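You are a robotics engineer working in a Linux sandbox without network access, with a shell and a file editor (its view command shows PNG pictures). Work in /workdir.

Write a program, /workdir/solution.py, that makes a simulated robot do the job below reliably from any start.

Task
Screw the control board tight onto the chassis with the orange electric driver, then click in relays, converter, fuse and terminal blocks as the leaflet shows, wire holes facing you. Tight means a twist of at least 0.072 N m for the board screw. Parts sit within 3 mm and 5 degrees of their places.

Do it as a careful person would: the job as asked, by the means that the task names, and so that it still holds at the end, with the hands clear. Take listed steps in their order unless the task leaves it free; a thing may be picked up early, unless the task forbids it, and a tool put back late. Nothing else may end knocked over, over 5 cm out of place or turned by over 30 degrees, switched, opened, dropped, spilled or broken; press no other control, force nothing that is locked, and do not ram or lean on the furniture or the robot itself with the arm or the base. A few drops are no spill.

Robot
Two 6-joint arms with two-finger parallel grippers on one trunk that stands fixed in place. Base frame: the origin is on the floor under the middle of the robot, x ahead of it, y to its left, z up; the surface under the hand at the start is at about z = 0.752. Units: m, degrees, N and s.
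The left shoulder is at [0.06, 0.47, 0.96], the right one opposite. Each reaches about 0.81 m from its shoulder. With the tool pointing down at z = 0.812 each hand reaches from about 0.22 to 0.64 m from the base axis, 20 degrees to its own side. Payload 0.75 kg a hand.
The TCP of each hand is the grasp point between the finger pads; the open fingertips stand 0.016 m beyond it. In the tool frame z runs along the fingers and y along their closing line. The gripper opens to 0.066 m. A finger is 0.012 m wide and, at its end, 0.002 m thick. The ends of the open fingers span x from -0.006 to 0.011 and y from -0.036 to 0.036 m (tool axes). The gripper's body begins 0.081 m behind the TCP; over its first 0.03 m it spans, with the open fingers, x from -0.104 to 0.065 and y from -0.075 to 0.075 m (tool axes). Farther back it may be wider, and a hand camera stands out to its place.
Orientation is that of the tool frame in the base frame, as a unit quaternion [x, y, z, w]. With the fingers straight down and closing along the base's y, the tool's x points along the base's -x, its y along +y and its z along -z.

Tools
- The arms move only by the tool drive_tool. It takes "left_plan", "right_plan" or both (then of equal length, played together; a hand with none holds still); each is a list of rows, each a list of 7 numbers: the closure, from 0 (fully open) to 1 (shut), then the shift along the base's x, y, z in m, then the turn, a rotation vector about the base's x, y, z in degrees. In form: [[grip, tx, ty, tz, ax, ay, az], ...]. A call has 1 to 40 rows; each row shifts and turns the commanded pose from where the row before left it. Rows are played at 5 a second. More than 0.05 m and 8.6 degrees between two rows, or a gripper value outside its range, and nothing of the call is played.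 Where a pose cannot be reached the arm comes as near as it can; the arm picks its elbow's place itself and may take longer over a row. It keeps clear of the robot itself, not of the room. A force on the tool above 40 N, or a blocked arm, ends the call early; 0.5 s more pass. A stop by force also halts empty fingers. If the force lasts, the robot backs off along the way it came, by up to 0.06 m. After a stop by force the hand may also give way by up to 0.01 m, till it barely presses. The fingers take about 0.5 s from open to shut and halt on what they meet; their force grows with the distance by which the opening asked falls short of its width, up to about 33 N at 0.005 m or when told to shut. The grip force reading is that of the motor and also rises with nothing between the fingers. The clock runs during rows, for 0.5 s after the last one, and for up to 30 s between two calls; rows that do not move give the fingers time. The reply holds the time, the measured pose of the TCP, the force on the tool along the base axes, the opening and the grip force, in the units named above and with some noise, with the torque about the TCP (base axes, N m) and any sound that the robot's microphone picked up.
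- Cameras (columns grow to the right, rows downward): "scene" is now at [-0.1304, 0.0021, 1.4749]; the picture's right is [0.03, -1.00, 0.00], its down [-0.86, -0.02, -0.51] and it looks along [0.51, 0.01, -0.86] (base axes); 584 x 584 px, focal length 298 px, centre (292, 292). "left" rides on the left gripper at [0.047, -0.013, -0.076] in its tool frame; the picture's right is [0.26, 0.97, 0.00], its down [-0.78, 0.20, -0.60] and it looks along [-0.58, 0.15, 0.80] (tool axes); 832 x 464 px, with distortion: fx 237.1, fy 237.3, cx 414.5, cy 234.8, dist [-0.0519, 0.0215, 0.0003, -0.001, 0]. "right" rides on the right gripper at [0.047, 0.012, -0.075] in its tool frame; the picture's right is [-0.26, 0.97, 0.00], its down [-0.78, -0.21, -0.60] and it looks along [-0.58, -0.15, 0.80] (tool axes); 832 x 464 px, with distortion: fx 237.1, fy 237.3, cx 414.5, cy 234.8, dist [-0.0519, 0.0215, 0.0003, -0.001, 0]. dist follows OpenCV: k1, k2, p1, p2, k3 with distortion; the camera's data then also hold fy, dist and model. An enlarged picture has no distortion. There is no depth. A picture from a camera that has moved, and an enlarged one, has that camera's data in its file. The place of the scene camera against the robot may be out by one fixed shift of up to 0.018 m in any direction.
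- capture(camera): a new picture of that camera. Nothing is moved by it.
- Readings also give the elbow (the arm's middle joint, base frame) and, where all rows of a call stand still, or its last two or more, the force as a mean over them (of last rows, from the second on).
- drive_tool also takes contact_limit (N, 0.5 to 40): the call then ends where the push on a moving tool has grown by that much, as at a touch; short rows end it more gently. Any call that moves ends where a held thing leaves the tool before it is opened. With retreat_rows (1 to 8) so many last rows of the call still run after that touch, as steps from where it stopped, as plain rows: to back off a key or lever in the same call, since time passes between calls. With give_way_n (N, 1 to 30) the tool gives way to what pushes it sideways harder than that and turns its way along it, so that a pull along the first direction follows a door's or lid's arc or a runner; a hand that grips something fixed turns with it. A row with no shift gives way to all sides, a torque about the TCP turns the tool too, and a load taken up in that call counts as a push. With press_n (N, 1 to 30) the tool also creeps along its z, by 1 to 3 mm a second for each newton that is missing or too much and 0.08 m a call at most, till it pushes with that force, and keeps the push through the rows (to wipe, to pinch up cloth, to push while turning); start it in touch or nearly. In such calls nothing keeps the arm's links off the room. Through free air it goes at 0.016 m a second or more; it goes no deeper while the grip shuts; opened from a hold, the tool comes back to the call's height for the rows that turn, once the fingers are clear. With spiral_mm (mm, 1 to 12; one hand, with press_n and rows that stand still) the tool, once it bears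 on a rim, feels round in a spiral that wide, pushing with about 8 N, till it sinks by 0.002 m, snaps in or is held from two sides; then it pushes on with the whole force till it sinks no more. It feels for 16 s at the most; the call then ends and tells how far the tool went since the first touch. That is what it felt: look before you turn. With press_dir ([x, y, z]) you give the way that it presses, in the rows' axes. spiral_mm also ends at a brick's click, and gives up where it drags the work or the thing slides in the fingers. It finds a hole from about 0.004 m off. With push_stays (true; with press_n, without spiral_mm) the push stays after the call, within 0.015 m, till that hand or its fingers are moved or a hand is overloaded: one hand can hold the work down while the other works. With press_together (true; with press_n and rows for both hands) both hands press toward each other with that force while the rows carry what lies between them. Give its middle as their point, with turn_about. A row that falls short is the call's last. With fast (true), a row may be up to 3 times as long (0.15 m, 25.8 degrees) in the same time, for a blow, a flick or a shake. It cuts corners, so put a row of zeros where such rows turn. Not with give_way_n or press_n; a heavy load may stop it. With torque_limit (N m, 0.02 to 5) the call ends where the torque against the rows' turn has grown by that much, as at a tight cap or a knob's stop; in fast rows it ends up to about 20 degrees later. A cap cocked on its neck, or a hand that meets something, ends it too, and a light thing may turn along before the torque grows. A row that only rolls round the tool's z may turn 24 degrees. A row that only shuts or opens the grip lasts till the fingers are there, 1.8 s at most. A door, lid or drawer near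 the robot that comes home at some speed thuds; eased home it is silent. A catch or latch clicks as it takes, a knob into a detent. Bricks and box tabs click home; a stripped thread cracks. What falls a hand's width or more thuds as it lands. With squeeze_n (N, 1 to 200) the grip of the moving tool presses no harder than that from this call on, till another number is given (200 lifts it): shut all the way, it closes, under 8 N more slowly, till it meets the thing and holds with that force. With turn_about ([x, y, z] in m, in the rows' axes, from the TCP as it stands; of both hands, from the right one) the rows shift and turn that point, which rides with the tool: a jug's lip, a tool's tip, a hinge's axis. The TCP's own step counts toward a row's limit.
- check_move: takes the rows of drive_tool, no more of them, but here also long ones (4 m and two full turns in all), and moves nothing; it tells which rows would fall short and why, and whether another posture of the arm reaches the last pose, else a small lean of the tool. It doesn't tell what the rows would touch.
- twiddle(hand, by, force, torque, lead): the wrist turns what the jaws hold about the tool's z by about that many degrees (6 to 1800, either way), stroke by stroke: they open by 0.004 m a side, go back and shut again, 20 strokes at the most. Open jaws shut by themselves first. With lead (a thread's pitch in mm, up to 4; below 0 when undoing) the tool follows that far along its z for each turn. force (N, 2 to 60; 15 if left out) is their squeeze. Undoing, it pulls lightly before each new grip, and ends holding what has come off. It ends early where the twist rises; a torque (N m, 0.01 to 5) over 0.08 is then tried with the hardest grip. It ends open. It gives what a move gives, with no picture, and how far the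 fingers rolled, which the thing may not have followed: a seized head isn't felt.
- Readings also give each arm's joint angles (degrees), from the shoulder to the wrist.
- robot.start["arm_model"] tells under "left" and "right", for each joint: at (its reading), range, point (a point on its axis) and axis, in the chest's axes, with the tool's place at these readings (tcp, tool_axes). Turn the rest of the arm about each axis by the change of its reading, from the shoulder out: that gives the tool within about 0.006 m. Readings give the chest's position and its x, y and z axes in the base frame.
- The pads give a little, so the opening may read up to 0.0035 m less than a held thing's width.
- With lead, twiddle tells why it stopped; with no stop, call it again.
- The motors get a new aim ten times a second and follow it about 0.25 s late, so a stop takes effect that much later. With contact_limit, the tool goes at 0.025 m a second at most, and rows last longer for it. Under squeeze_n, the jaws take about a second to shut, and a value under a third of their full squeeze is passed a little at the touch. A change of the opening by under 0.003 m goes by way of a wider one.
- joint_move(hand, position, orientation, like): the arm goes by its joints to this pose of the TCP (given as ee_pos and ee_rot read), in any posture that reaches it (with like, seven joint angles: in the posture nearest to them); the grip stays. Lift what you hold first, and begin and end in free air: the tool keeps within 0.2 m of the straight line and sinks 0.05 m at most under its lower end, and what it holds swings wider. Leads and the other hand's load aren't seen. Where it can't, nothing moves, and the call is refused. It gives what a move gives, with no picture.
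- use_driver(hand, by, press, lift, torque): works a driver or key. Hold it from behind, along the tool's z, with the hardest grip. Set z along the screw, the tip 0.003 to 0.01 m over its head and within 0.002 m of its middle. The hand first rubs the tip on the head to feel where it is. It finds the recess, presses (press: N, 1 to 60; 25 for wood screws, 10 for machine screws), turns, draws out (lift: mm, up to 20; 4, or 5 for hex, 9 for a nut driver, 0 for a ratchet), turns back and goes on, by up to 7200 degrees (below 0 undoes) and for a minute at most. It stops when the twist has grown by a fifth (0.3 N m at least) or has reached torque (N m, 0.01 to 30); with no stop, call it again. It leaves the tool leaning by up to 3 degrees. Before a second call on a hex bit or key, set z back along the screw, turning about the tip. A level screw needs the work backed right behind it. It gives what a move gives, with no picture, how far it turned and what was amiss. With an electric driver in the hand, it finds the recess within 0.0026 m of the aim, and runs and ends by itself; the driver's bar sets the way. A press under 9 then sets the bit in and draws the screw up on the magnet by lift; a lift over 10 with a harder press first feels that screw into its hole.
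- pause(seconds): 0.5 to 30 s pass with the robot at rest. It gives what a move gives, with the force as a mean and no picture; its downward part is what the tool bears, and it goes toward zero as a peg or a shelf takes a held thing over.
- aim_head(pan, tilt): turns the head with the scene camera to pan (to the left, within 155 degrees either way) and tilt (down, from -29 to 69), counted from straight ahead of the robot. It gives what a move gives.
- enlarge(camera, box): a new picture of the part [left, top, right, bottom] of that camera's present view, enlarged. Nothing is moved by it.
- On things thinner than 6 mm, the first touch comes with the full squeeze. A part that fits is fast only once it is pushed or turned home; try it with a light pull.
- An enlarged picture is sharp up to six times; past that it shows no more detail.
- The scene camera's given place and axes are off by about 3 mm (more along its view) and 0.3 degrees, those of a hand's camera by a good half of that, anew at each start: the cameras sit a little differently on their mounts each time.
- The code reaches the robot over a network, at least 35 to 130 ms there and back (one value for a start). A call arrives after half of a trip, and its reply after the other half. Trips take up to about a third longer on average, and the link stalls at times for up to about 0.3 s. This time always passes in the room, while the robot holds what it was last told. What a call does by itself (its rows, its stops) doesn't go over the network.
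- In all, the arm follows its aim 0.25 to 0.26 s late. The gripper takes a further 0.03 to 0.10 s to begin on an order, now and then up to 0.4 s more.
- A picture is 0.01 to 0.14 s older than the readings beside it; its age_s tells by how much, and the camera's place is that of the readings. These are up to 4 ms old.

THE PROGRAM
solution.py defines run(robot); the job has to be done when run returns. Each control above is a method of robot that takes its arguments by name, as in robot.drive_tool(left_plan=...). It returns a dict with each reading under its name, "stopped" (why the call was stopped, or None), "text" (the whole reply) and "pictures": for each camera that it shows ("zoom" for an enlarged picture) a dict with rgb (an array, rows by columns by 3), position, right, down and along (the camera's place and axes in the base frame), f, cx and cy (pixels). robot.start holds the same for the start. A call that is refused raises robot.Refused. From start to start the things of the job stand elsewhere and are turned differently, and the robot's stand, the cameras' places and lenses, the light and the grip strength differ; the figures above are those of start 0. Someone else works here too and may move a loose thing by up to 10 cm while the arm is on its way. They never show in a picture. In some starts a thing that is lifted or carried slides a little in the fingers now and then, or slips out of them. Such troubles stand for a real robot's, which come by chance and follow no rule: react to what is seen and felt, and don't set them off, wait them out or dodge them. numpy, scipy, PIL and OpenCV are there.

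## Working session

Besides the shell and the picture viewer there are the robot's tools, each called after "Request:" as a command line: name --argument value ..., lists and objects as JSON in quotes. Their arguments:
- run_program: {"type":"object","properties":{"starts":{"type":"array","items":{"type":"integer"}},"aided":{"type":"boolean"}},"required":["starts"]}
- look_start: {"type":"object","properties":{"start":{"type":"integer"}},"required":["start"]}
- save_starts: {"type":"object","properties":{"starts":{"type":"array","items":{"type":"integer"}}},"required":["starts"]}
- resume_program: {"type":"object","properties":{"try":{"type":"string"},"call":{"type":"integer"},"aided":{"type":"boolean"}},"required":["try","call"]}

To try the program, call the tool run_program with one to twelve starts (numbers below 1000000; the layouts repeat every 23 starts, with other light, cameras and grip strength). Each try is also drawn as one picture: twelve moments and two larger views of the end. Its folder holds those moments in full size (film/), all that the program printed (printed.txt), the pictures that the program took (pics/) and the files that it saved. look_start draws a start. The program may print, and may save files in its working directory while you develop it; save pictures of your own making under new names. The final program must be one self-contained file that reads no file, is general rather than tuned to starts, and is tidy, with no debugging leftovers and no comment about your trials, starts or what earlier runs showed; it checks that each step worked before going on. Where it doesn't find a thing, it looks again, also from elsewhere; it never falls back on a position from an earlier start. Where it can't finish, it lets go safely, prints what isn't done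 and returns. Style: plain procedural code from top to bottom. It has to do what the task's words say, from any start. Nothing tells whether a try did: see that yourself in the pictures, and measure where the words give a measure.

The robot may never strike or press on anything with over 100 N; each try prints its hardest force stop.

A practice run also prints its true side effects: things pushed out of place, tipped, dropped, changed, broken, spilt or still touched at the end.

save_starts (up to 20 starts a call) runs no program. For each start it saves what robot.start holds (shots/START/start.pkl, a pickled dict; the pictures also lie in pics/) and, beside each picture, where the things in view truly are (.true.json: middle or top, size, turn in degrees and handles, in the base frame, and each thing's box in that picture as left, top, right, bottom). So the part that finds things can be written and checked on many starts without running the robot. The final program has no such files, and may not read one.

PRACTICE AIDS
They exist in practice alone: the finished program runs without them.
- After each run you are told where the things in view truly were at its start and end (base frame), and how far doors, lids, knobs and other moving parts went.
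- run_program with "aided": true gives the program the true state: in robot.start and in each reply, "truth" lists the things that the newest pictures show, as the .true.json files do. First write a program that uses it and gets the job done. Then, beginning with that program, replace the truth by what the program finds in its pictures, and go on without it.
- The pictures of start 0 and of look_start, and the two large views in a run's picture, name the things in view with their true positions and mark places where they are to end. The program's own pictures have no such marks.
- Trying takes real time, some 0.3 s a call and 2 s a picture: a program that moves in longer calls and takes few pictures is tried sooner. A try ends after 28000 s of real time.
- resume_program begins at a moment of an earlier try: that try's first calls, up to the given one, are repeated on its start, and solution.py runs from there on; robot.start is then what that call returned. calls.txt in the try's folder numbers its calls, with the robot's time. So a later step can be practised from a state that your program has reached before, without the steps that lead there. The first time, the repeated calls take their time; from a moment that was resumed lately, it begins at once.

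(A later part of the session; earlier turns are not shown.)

View /workdir/runs/034_start133/film.png

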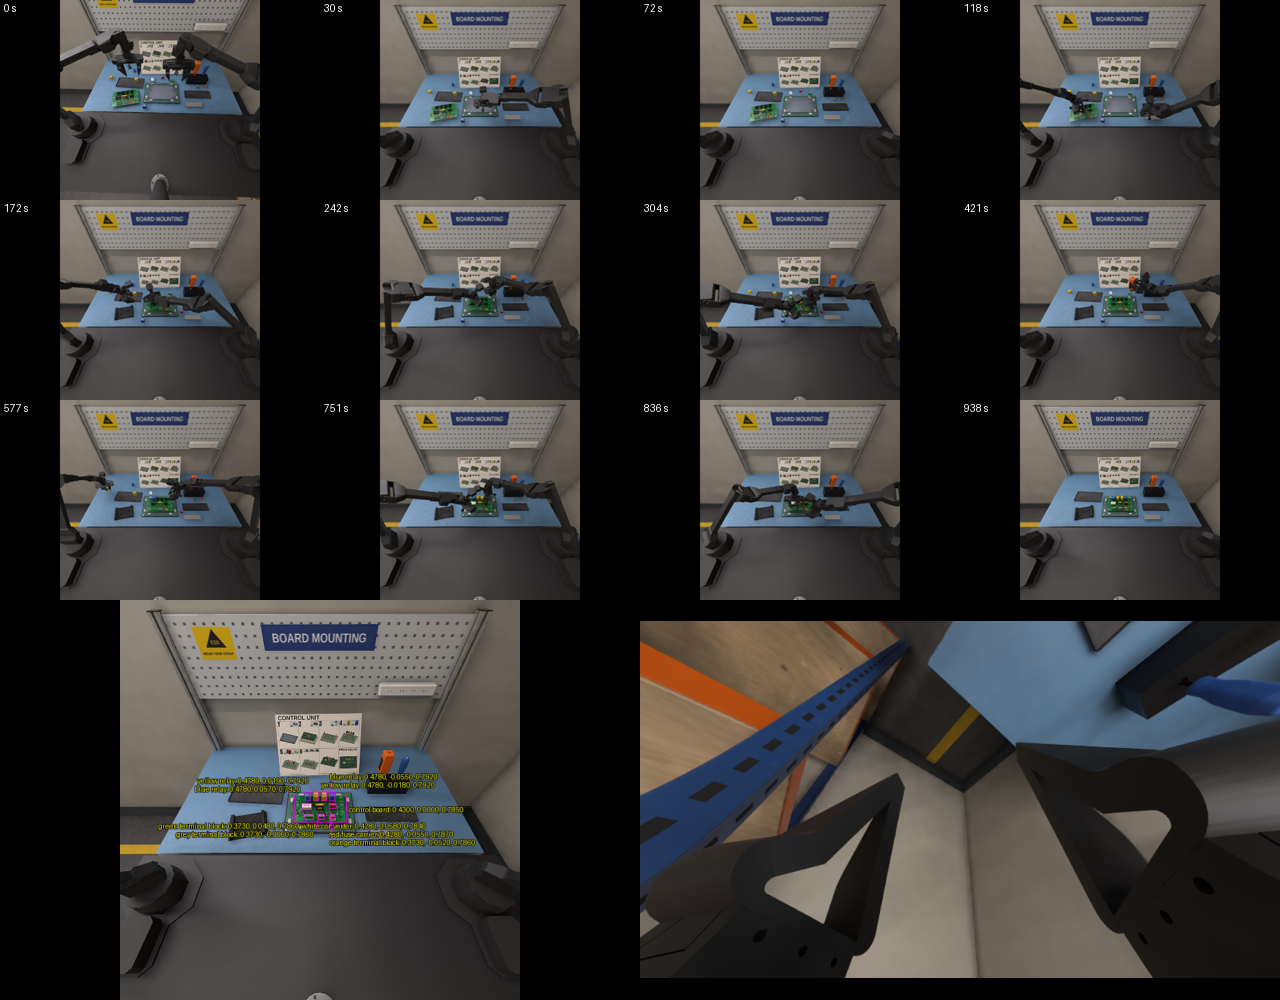

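```bash
cd /workdir && grep -n "use_driver" runs/034_start133/calls.txt | cut -c1-600; ls runs/034_start133; ls runs/034_start133/pics | wc -l; grep -n "def " src/j_steps.py src/z_run.py
```

```text
calls.txt
film
film.png
pics
printed.txt
solution.py
610
src/j_steps.py:5:def near_pictures(job, point, reach):
src/j_steps.py:12:def hole_is_empty(job, hole):
src/j_steps.py:26:def see_seated(job, thing, seat, sigma):
src/j_steps.py:43:def on_board(job, x, y, z):
src/j_steps.py:50:def all_round(frame, step):
src/j_steps.py:54:def seats_at(job, kind, place):
src/j_steps.py:61:def board_solids(job):
src/j_steps.py:65:def put_aside(job, thing):
src/j_steps.py:78:def least_cost(job, thing, extra=(), without=()):
src/j_steps.py:84:def small_things(job):
src/j_steps.py:89:def in_the_way(job, thing):
src/j_steps.py:96:def fetch_out(job):
src/j_steps.py:119:def seat_board(job):
src/j_steps.py:138:def check_screw(job, screw):
src/j_steps.py:145:def set_screw(job, hole):
src/j_steps.py:166:def driver_seats(job, hole):
src/j_steps.py:170:def take_driver(job, tasks):
src/j_steps.py:179:        def onward(way):
src/j_steps.py:193:def plan_meeting(job, giver, ways):
src/j_steps.py:214:def hold_out(job, giver, ways):
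src/j_steps.py:233:def hand_over(job, giver, seats):
src/j_steps.py:247:def set_bar(job, arm):
src/j_steps.py:274:def driver_hand(job, tasks):
src/j_steps.py:285:def drive(job, arm, seat):
src/j_steps.py:304:def draw_out(job, arm):
src/j_steps.py:314:def tighten(job, hole):
src/j_steps.py:338:def driver_is_home(job):
src/j_steps.py:343:def return_driver(job):
src/j_steps.py:368:def press_home(job, arm, seat):
src/j_steps.py:378:def grip_higher(job, arm, depth):
src/j_steps.py:390:def click_in(job, kind, x, y):
src/z_run.py:5:def new_job(robot):
src/z_run.py:24:def look_round(job):
src/z_run.py:41:def calibrate(job, arm):
src/z_run.py:58:def put_away(job, arm):
src/z_run.py:73:def lift_clear(job, arm):
src/z_run.py:82:def tidy_up(job):
src/z_run.py:93:def attempt(job, name, step, *details):
src/z_run.py:108:def set_down_here(job, arm):
src/z_run.py:115:def stand_down(job):
src/z_run.py:128:def steps_of(job):
src/z_run.py:138:def run(robot):
```

```bash
cd /workdir && cat src/z_run.py; cat o.sh d.sh final.sh build.sh
```

```text
# ------------------------------------------------------------------ the job

def new_job(robot):
    start = robot.start
    job = {"robot": robot, "arms": [new_arm("left", 1, start), new_arm("right", -1, start)], "gains": None,
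           "heard": "", "misses": [], "lost at": {}}
    take_readings(job, start)
    for arm in job["arms"]:
        shot = start["pictures"][arm["name"]]
        arm["view"] = as_picture(shot, given_frame(shot))
        arm["mount"] = arm["given mount"] = inverse(chain(arm, arm["q"])[0]) @ given_frame(shot)
        arm["aim"] = arm["q"] - lag(arm, arm["q"], 0)
        arm["park"] = joints_for(arm, pointing(arm, arm["shoulder"] + [0.2, 0.14 * arm["side"], 0.13], 10))
    lowest = min(hand_frame(arm)[2, 3] for arm in job["arms"])
    unseen = {"solids": [solid(0 * Z, (3, 3, min(lowest - 0.05, 0.98)))]}
    counts = {"screw": 4, "blue relay": 2, "yellow relay": 2}
    job["things"] = [new_thing("bench", np.eye(4), unseen)]
    job["things"] += [new_thing(kind) for kind in MODELS for _ in range(counts.get(kind, 1))]
    return job


def look_round(job):
    """Move the arms out of the way and find the things on the bench."""
    for arm in job["arms"]:
        park(job, arm)
    for pan, tilt in ((0, 50), (8, 44), (-8, 56)):
        job["robot"].aim_head(pan=pan, tilt=tilt)
        shot = job["robot"].capture(camera="scene")["pictures"]["scene"]
        job["scene"] = as_picture(shot, given_frame(shot))
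        job["tiles"] = bench_tiles(job["scene"])
        bench = {"solids": [solid(0 * Z, (3, 3, MAT)), solid(0 * Z, (2 * DECK_FRONT, 1.3, DECK_TOP))]}
        job["things"] = [new_thing("bench", np.eye(4), bench)] + [new_thing(old["kind"]) for old in job["things"][1:]]
        survey(job)
        if all(loose_things(job, kind) for kind in ("chassis", "holder")):
            return
    raise Trouble("the chassis or the driver's holder isn't to be seen")


def calibrate(job, arm):
    """Learn how the hand truly lies against its readings, by looking at the chassis from several sides."""
    point = things_of(job, "chassis")[0]["frame"][:3, 3] + Y * 0.03 * arm["side"]
    park(job, other_arm(job, arm))
    mounted, sightings = False, 0
    for slope, spin, reach in ((60, 0, 0.26), (45, 45, 0.22), (45, -45, 0.22), (75, 0, 0.2), (40, 0, 0.3),
                               (50, 25, 0.26), (50, -25, 0.26), (35, 10, 0.2)):
        q = viewpoint(job, arm, point, reach, (slope, slope - 15), (spin,)) if sightings < 4 else None
        if q is not None:
            travel(job, arm, q)
            fingers = carry(hand_frame(arm), around(Z * 0.005, 0.05))
            mounted = mounted or learn_mount(arm, [hand_picture(job, arm), hand_picture(job, arm, fingers)])
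            sightings += mounted and sight(job, arm)
    if sightings < 2:
        raise Trouble("the " + arm["name"] + " hand's camera doesn't make out the chassis")


def put_away(job, arm):
    """Put what the hand holds in a safe place."""
    thing = arm["load"]
    if thing["kind"] == "driver":
        return_driver(job)
    elif thing["kind"] == "board":
        put_down(job, arm, [thing["home"]])
    else:
        measure_load(job, arm)
        room = room_for(job, thing)
        sides = [stops for stops in stops_for(job, thing)
                 if stops and seat_for_load(room, arm, stops)[0] < OUT_OF_REACH]
        put_down(job, arm, (sides + [[thing["home"]]])[0])


def lift_clear(job, arm):
    """Raise a hand that is close to the things on the bench."""
    for _ in range(3):
        goal = shifted(hand_frame(arm), Z * 0.028)
        close = clearance(arm, arm["q"], present_shape(arm), obstacles_for(job)) < 0.012
        if close and line_joints(arm, arm["q"], goal):
            glide(job, arm, goal, learn=False)


def tidy_up(job):
    """After a step has gone wrong: empty the hands and look at the bench anew."""
    for arm in job["arms"]:
        lift_clear(job, arm)
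    for arm in job["arms"]:
        if arm["load"]:
            put_away(job, arm)
    if "tiles" in job:
        survey(job)


def attempt(job, name, step, *details):
    """Do a step, and again from a fresh look if it goes wrong; tells whether it is done."""
    for tries in range(6):
        try:
            if tries:
                tidy_up(job)
            step(job, *details)
            return True
        except Exception as trouble:
            print("While trying to", name + ":", trouble)
            if not isinstance(trouble, Trouble): import traceback; traceback.print_exc(file=sys.stdout)  # DEV
            save(job, "trouble")  # DEV
    return False


def set_down_here(job, arm):
    """Lower the load till it touches whatever is under it, and let go."""
    height = lowest_point(arm["load"]["model"], load_frame(arm)) - MAT
    glide(job, arm, shifted(hand_frame(arm), -Z * height), 0.02, learn=False, contact_limit=8)
    let_go(job, arm)


def stand_down(job):
    """Leave both hands empty and clear of the work."""
    for unload in (put_away, put_away, set_down_here):
        for arm in sorted(job["arms"], key=lambda arm: not arm["load"]):
            try:
                lift_clear(job, arm)
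                if arm["load"]:
                    unload(job, arm)
                park(job, arm)
            except Exception as trouble:
                print("While clearing the", arm["name"], "hand:", trouble)


def steps_of(job):
    steps = [("find the things", look_round)]
    steps += [("calibrate the " + arm["name"] + " hand", calibrate, arm) for arm in job["arms"][::-1]]
    steps += [("fetch out what is hard to reach", fetch_out), ("seat the board", seat_board)]
    steps += [(f"set a screw at {hole}", set_screw, hole) for hole in SCREW_HOLES]
    steps += [(f"tighten the screw at {hole}", tighten, hole) for hole in SCREW_HOLES[::-1]]
    steps += [("put the driver back", return_driver)]
    return steps + [(f"click in the {kind} at {x, y}", click_in, kind, x, y) for kind, x, y in SOCKETS]


def run(robot):
    job = new_job(robot)
    steps = steps_of(job)
    while steps and attempt(job, *steps[0]):
        steps.pop(0)
    stand_down(job)
    print("Not done: " + "; ".join(step[0] for step in steps) if steps else "The control unit is put together.")
#!/bin/bash
# o.sh run from to [extra exclude]
grep -v -E "  try |glide miss|^\[[0-9]+\] (pin|stock|marks|sight|saved over${4:+|$4})" runs/$1/out.txt | awk -v a="$2" -v b="$3" '{ if (match($0,/^\[[0-9]+\]/)) n=substr($0,2,RLENGTH-2)+0; if (n>=a && n<=b) print }' | sed -E 's/\[ +/[/g; s/ +/ /g' | cut -c1-200
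#!/bin/bash
./o.sh $1 $2 $3 "push|found|ring|settle${4:+|$4}" | awk '/\] drive /{printf "%s%s/%s ", (d?"":"  drive " $1 " "), $3, $NF; d=1; next} {if(d)print ""; d=0; print}' | sed 's/np.float64//g; s/\] \([0-9-]\)/ \1/g' | cut -c1-300
#!/bin/bash
cd /workdir && cat src/[a-z]_*.py | grep -v '# DEV$' > solution.py && python3 -c "exec(open('solution.py').read())" && wc -l solution.py && awk 'length>120{print FILENAME": "FNR": "length}' solution.py
#!/bin/bash
# build.sh <dev script>: development build
cd /workdir && cat src/[a-z]_*.py dev/hooks.py "$@" > solution.py && python3 -c "import ast;ast.parse(open('solution.py').read())" && python3 -c "exec(open('solution.py').read())"
```

```bash
cd /workdir && sed -n 135,420p src/j_steps.py; head -5 runs/034_start133/calls.txt; grep -n -i "driver" runs/034_start133/calls.txt | head
```

```text
    board["seat"] = "chassis"


def check_screw(job, screw):
    hole = screw["seat"]
    if hole_is_empty(job, hole):
        lose(job, screw, on_board(job, *hole, 0)[:3, 3])
        raise Trouble("the screw doesn't stand in its hole")


def set_screw(job, hole):
    """Stand a screw in a hole of the board."""
    seats = seats_at(job, "screw", hole)
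    arm = fetch(job, "screw", seats)
    for _ in range(3):
        seat, watcher = bring_over(job, arm, seats, 0.007)
        feel_in(job, arm, watcher, shifted(seat, Z * 0.007), 0.6 * MM)
        push(job, arm, hand_for(arm, seat, -1.5 * MM), 0.5)
        if (load_frame(arm) - seat)[2, 3] > MM:
            push(job, arm, hand_for(arm, seat, -1.5 * MM), 0.5, stir=1.5 * MM)
        if (load_frame(arm) - seat)[2, 3] < MM and not hole_is_empty(job, hole):
            break
        glide(job, arm, shifted(hand_frame(arm), Z * 0.025), learn=False)
        measure_load(job, arm, watcher)
    else:
        raise Trouble("the screw doesn't go down its hole")
    screw = let_go(job, arm)
    screw["seat"], screw["frame"] = hole, on_board(job, *hole, -11)
    check_screw(job, screw)


def driver_seats(job, hole):
    return all_round(on_board(job, *hole, 3), 10)


def take_driver(job, tasks):
    """Take the driver by the grip that suits most of the tasks, each of which is a list of seats; high up, if the
    other hand will need room on it."""
    for _ in range(4):
        if not loose_things(job, "driver"):
            hunt(job, "driver")
        driver = things_of(job, "driver")[0]
        room = room_for(job, driver)

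        def onward(way):
            efforts = np.array([best_seat(room, way["arm"], way["grip"], way["width"], seats)[0] for seats in tasks])
            height, leeway = (0.195, 0.01) if driver["shaken"] else (0.195 if efforts.max() > 6 else 0.165, 0.03)
            return np.minimum(efforts, 8).sum() + abs(carry(way["grip"], PAD)[2] - height) / leeway

        plan = cheapest(ways_to_take(job, driver), onward)
        if plan is None:
            break
        note("driver plan", plan["arm"]["name"], plan["cost"], carry(plan["grip"], PAD), 180 - lean_of(plan["grip"]), [round(best_seat(room, plan["arm"], plan["grip"], plan["width"], seats)[0], 1) for seats in tasks])  # DEV
        if take(job, plan):
            return plan["arm"]
    raise Trouble("no hand can get at the driver")


def plan_meeting(job, giver, ways):
    """Where the driver is best held out for one of the other hand's ways to grip it, and that grip."""
    taker, driver = other_arm(job, giver), giver["load"]
    room, best = room_for(job, driver), None
    ways = sorted(ways, key=lambda way: way["cost"])
    places = [place for x in (0.28, 0.36, 0.44) for place in all_round(pose((x, 0, MAT + 0.07)), 15)]
    for spare in mm(5, 0, -3):
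        for place in [] if best else places:
            giving = effort(room, giver, hand_for(giver, place), 0.066)
            if giving < (best["cost"] if best else OUT_OF_REACH):
                solids = arm_solids(dict(giver, opening=0.066), joints_for(giver, hand_for(giver, place)))
                beside = room_for(job, driver, [(centre, half + spare) for centre, half in solids])
                way = cheapest(ways, lambda way: giving + effort(beside, taker, place @ way["grip"], 0.066),
                               best["cost"] if best else OUT_OF_REACH)
                best = dict(way, place=place) if way else best
    if best is None:
        raise Trouble("the hands can't meet at the driver")
    note("meeting", best["cost"], best["place"][:3, 3], yaw_of(best["place"]), carry(best["grip"], PAD), best["grip"][:3, 2])  # DEV
    return best["place"], best["grip"]


def hold_out(job, giver, ways):
    """Hold the driver out to the other hand, which comes close in one of these ways to grip it, and looks at it.
    Returns that grip and the picture."""
    taker, driver = other_arm(job, giver), giver["load"]
    place, grip = plan_meeting(job, giver, ways)
    park(job, taker)
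    travel(job, giver, joints_for(giver, hand_for(giver, place)))
    measure_load(job, giver)
    settle(job, giver, hand_for(giver, place), 2 * MM)
    travel(job, taker, joints_for(taker, backed_off("driver", place @ grip), joints_for(taker, place @ grip)))
    sight(job, taker)
    picture = hand_picture(job, taker, around(carry(place, Z * 0.15), 0.09))
    found = search([picture], driver["model"], load_frame(giver), spread(2, 0.7), centre=carry(place @ grip, PAD))
    note("offered", found["hits"], found["share"], twist_between(load_frame(giver), found["frame"], carry(place @ grip, PAD)) / spread(1, 1))  # DEV
    sketch(job, picture, driver["model"], found["frame"])  # DEV
    driver["frame"] = found["frame"] if found["share"] > 0.45 else load_frame(giver)
    return grip, picture


def hand_over(job, giver, seats):
    """Pass the driver to the other hand, in a grip that reaches one of the seats."""
    taker, driver = other_arm(job, giver), giver["load"]
    room = room_for(job, driver)
    grip, _ = hold_out(job, giver, [{"cost": best_seat(room, taker, grip, width, seats)[0], "grip": grip}
                                    for grip, width in grips_for("driver", np.eye(4))])
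    settle(job, taker, driver["frame"] @ grip, 1.5 * MM)
    close_on(job, taker, driver, grip, giver["width"])
    let_go(job, giver)
    park(job, giver)
    measure_load(job, taker)
    return taker


def set_bar(job, arm):
    """See to it that the red end of the driver's bar sticks out, as it must for driving screws in. If the green end
    does, the other hand pinches it in, aslant, with its second finger on the handle just above the red end."""
    other, driver = other_arm(job, arm), arm["load"]
    aslant = pose(mm(3.5, 0, 109), turn(Y, 19))
    ways = [{"cost": abs(pitch - 85) / 15, "grip": aslant @ grip_frame(0 * Z, spin, pitch)}
            for spin in (90, 270) for pitch in (65, 75, 85, 95)]
    for _ in range(4):
        grip, picture = hold_out(job, arm, ways)
        points = carry(driver["frame"], [mm(x, 0, 102) for x in (-26, 26, -18, 18)])
        colours = np.log(sample(picture["rgb"], project(picture, points)) + 10)
        redness = colours[:, 0] - colours[:, 1]
        note("bar", redness)  # DEV
        if redness[1::2].sum() > redness[::2].sum():
            arm["hold"] = arm["hold"] @ upright(0 * Z, 180)
        elif redness[0] < 0.5:
            settle(job, other, driver["frame"] @ grip, 1.5 * MM)
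            play(job, other, [other["aim"]] * 8, np.minimum(np.arange(1, 9) * 0.06, 0.31))
            set_opening(job, other, 0.066)
            glide(job, other, backed_off("driver", hand_frame(other)), learn=False)
        if redness[:2].max() >= 0.5:
            driver["shaken"] = False
            park(job, other)
            return
    raise Trouble("the driver's bar isn't set to drive screws in")


def driver_hand(job, tasks):
    """The arm that holds the driver so that it reaches the first of the tasks."""
    arm = next((arm for arm in job["arms"] if arm["load"]), None) or take_driver(job, tasks)
    if arm["load"]["shaken"]:
        set_bar(job, arm)
    room = room_for(job, arm["load"])
    if best_seat(room, arm, inverse(arm["hold"]), arm["width"], tasks[0])[0] > 9:
        arm = hand_over(job, arm, tasks[0])
    return arm


def drive(job, arm, seat):
    """Press the driver on the screw, which makes it run, till the screw is down on the board and twists back clearly
    more than the joints' friction could feign. Returns that twist, or 0."""
    board = seat[2, 3] - 0.003
    push(job, arm, hand_for(arm, seat, 2.5 * MM), 3, 0)
    heights, twists = [load_frame(arm)[2, 3] - board], [0.0]
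    for count in range(28):
        reply = push(job, arm, hand_for(arm, seat, heights[-1] - 3.3 * MM), 7, 0)
        twist = twists[-1] - np.clip(np.median(twists), 0, 0.07)
        if twist > 0.18 and heights[-1] < 2 * MM:
            return twist
        if twist < -0.25 or heights[-1] < -2 * MM or count > 5 and heights[-7] - heights[-1] < 0.5 * MM:
            break
        heights.append(load_frame(arm)[2, 3] - board)
        twists.append(reply[arm["name"] + "_ft_torque"][2])
        note("drive", heights[-1] * 1000, reply[arm["name"] + "_ft_torque"])  # DEV
    return 0.0


def draw_out(job, arm):
    """Lift the bit out of the screw's head, and wait for it if it sticks there."""
    goal = shifted(hand_frame(arm), Z * 0.016)
    glide(job, arm, goal, learn=False)
    for _ in range(5):
        if (goal - hand_frame(arm))[2, 3] > 0.009:
            play(job, arm, [arm["aim"]] * 2)
            note("sticks", (goal - hand_frame(arm))[2, 3] * 1000, arm["force"])  # DEV


def tighten(job, hole):
    if not any(screw["seat"] == hole for screw in things_of(job, "screw")):
        set_screw(job, hole)
    screws = [screw for screw in things_of(job, "screw") if screw["seat"] and not screw["tight"]]
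    screws.sort(key=lambda screw: screw["seat"] != hole)
    tasks = [driver_seats(job, screw["seat"]) for screw in screws]
    arm = driver_hand(job, tasks)
    seat, watcher = bring_over(job, arm, tasks[0], 0.007)
    for _ in range(4):
        measure_tip(job, arm, watcher)
        settle(job, arm, hand_for(arm, seat, 0.009), MM)
        twist = drive(job, arm, seat)
        draw_out(job, arm)
        if twist:
            print("The screw at", hole, "is tight: it twists back with", round(twist, 2), "N m.")
            screws[0]["tight"], screws[0]["frame"] = True, on_board(job, *hole, -16)
            return
        measure_load(job, arm, watcher)
        glide(job, arm, hand_for(arm, seat, 0.013))
        check_screw(job, screws[0])
    arm["load"]["shaken"] = True
    raise Trouble("the screw doesn't get tight")


def driver_is_home(job):
    return any(norm(twist_between(driver["home"], driver["frame"]) / spread(15, 24)) < 1
               for driver in loose_things(job, "driver"))


def return_driver(job):
    """Stand the driver in its holder as it stood, or turned as little as the arm allows."""
    if driver_is_home(job):
        return
    home = things_of(job, "driver")[0]["home"]
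    seats = [upright(carry(home, Z * 0.05) - Z * 0.05, yaw_of(home) + yaw) for yaw in (0, 7, -7, 14, -14)]
    arm = driver_hand(job, [seats])
    easy = [seat for seat in seats if seat_for_load(room_for(job, arm["load"]), arm, [seat])[0] < 3]
    seat, _ = bring_over(job, arm, easy[:1] or seats, 0.064, watched=False)
    for _ in range(3):
        feel_in(job, arm, None, shifted(seat, Z * 0.061), 1.5 * MM)
        push(job, arm, hand_for(arm, seat, 0.05), 1.5)
        if (load_frame(arm) - seat)[2, 3] < 0.053:
            break
        glide(job, arm, hand_for(arm, seat, 0.074), learn=False)
        measure_load(job, arm)
    else:
        raise Trouble("the driver doesn't go down its holder")
    # The tip mustn't be pressed on the holder's floor: that would run the motor.
    glide(job, arm, hand_for(arm, seat, 2 * MM), learn=False)
    see_seated(job, let_go(job, arm), seat, spread(3, (1.5, 1.5, 10)))
    if not driver_is_home(job):
        raise Trouble("the driver doesn't stand in its holder")


def press_home(job, arm, seat):
    """Push the part down its socket harder and harder till it clicks; tells whether it did."""
    for force, stir in ((11, 0), (14, 2.5), (19, 0), (24, 2.5)):
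        push(job, arm, hand_for(arm, seat), force, 2, stir * MM)
        if has_clicked(job):
            break
    push(job, arm, hand_for(arm, seat), 2)
    return has_clicked(job)


def grip_higher(job, arm, depth):
    """Take a new grip on a part that stands in its socket, if the fingers would come down on the rim."""
    part, hand = arm["load"], hand_frame(arm)
    rise = depth + 4 * MM - carry(inverse(arm["hold"]), finger_outline(arm["opening"], [0]))[..., 2].min()
    if rise > 2 * MM:
        part["frame"], arm["load"] = load_frame(arm), None
        set_opening(job, arm, opening_for(arm["width"], False))
        settle(job, arm, shifted(hand, Z * rise), MM)
        close_on(job, arm, part, inverse(part["frame"]) @ shifted(hand, Z * rise), arm["width"])
    return rise > 2 * MM


def click_in(job, kind, x, y):
    seats = seats_at(job, kind, (x, y))
    depth = (PARTS[kind][2] - SOCKET_FLOOR) * MM
    arm = fetch(job, kind, seats)
    seat, watcher = bring_over(job, arm, seats, depth)
    job["heard"] = ""
    for _ in range(3):
        stir_in(job, arm, watcher, shifted(seat, Z * depth))
        if press_home(job, arm, seat) or grip_higher(job, arm, depth) and press_home(job, arm, seat):
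            break
        glide(job, arm, hand_for(arm, seat, depth + 0.008), learn=False)
        measure_load(job, arm, watcher)
    else:
        raise Trouble("the " + kind + " doesn't click in")
    part = let_go(job, arm, False)
    if norm(see_seated(job, part, seat, spread(1, 2)) / spread(2, 4)) > 1 or not has_clicked(job):
        raise Trouble("the " + kind + " doesn't sit home")
    part["seat"], part["frame"] = (x, y), seat
1 0.8 s joint_move
2 4.4 s drive_tool
3 5.2 s joint_move
4 9.4 s drive_tool
5 10.6 s aim_head
```

```bash
cd /workdir && ls runs/034_start133/film; ls runs/034_start133/pics | grep png | tail -150 | tr '\n' ' '; cat sk.py; cat runs/034_start133/pics/$(ls runs/034_start133/pics | grep json | tail -1)
```

```text
00_0s.png
01_30s.png
02_72s.png
03_118s.png
04_172s.png
05_242s.png
06_304s.png
07_421s.png
08_577s.png
09_751s.png
10_836s.png
11_938s.png
361_zoom.png 362_zoom.png 363_zoom.png 364_zoom.png 365_zoom.png 367_zoom.png 368_zoom.png 369_zoom.png 370_zoom.png 371_zoom.png 372_zoom.png 398_zoom.png 399_zoom.png 400_zoom.png 401_zoom.png 402_zoom.png 404_zoom.png 405_zoom.png 406_zoom.png 407_zoom.png 408_zoom.png 409_zoom.png 429_zoom.png 430_zoom.png 431_zoom.png 433_zoom.png 434_zoom.png 435_zoom.png 444_zoom.png 445_zoom.png 447_zoom.png 448_zoom.png 449_zoom.png 451_zoom.png 452_zoom.png 453_zoom.png 455_zoom.png 463_zoom.png 465_zoom.png 466_zoom.png 467_zoom.png 468_zoom.png 475_zoom.png 476_zoom.png 477_zoom.png 479_zoom.png 480_zoom.png 481_zoom.png 483_zoom.png 493_zoom.png 495_zoom.png 496_zoom.png 497_zoom.png 498_zoom.png 508_zoom.png 509_zoom.png 510_zoom.png 512_zoom.png 513_zoom.png 514_zoom.png 516_zoom.png 522_zoom.png 523_zoom.png 524_zoom.png 525_zoom.png 535_zoom.png 536_zoom.png 537_zoom.png 539_zoom.png 540_zoom.png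 541_zoom.png 543_zoom.png 550_zoom.png 552_zoom.png 553_zoom.png 554_zoom.png 555_zoom.png 564_zoom.png 565_zoom.png 566_zoom.png 568_zoom.png 569_zoom.png 570_zoom.png 572_zoom.png 573_zoom.png 574_zoom.png 576_zoom.png 583_zoom.png 585_zoom.png 586_zoom.png 587_zoom.png 588_zoom.png 595_zoom.png 596_zoom.png 597_zoom.png 599_zoom.png 600_zoom.png 601_zoom.png 603_zoom.png 612_zoom.png 614_zoom.png 615_zoom.png 616_zoom.png 617_zoom.png 625_zoom.png 626_zoom.png 627_zoom.png 629_zoom.png 630_zoom.png 631_zoom.png 633_zoom.png 642_zoom.png 643_zoom.png 644_zoom.png 650_zoom.png 651_zoom.png 652_zoom.png 654_zoom.png 660_zoom.png 662_zoom.png 663_zoom.png 664_zoom.png 665_zoom.png 673_zoom.png 674_zoom.png 675_zoom.png 677_zoom.png 678_zoom.png 679_zoom.png 681_zoom.png 688_zoom.png 690_zoom.png 691_zoom.png 692_zoom.png 693_zoom.png 702_zoom.png 703_zoom.png 704_zoom.png 706_zoom.png 707_zoom.png 708_zoom.png 710_zoom.png 716_zoom.png 718_zoom.png 719_zoom.png 720_zoom.png 721_zoom.png 729_zoom.png 730_zoom.png 731_zoom.png import sys,glob,cv2,numpy as np
# sk.py run cols scale pat...
exec(open('/workdir/dev/env.py').read())
run,cols,sc=sys.argv[1],int(sys.argv[2]),float(sys.argv[3])
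fs=[f for p in sys.argv[4:] for f in sorted(glob.glob('runs/%s/%s*.jpg'%(run,p if p[0].isalpha() else 'sk_'+p.zfill(4))))]
print([f.split('/')[-1][:-4] for f in fs]);show('a',[cv2.imread(f) for f in fs],cols,sc)
{"position": [0.3683, -0.0406, 0.9392], "right": [0.2418, 0.963, -0.119], "down": [0.9197, -0.1884, 0.3444], "along": [0.3092, -0.1927, -0.9313], "f": 869.3, "cx": 398.3, "cy": 514.2, "age_s": 0.111}
```

```bash
cd /workdir && cat > dev/endscrews.py <<'EOF'
# endscrews.py run... : crops of the last pictures that show each screw
import sys,glob,json,cv2,numpy as np,re
rows=[]
for run in sys.argv[2:]:
    fs=sorted(glob.glob(f'runs/{run}/pics/*_zoom.json'),key=lambda f:int(f.split('/')[-1].split('_')[0]))
    fs=fs[-int(sys.argv[1]):]
    tiles=[]
    for f in fs:
        im=cv2.imread(f[:-5]+'.png'); s=300/max(im.shape[:2]); im=cv2.resize(im,None,fx=s,fy=s,interpolation=cv2.INTER_AREA)
        t=np.zeros((300,300,3),np.uint8); t[:im.shape[0],:im.shape[1]]=im
        cv2.putText(t,f.split('/')[-1][:3],(4,16),0,0.55,(0,255,255),2); tiles.append(t)
    while len(tiles)%6: tiles.append(np.zeros((300,300,3),np.uint8))
    rows+=[np.hstack(tiles[i:i+6]) for i in range(0,len(tiles),6)]
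cv2.imwrite('view/a.jpg',np.vstack(rows))
EOF
python3 dev/endscrews.py 30 034_start133
```

```text
(no output)
```

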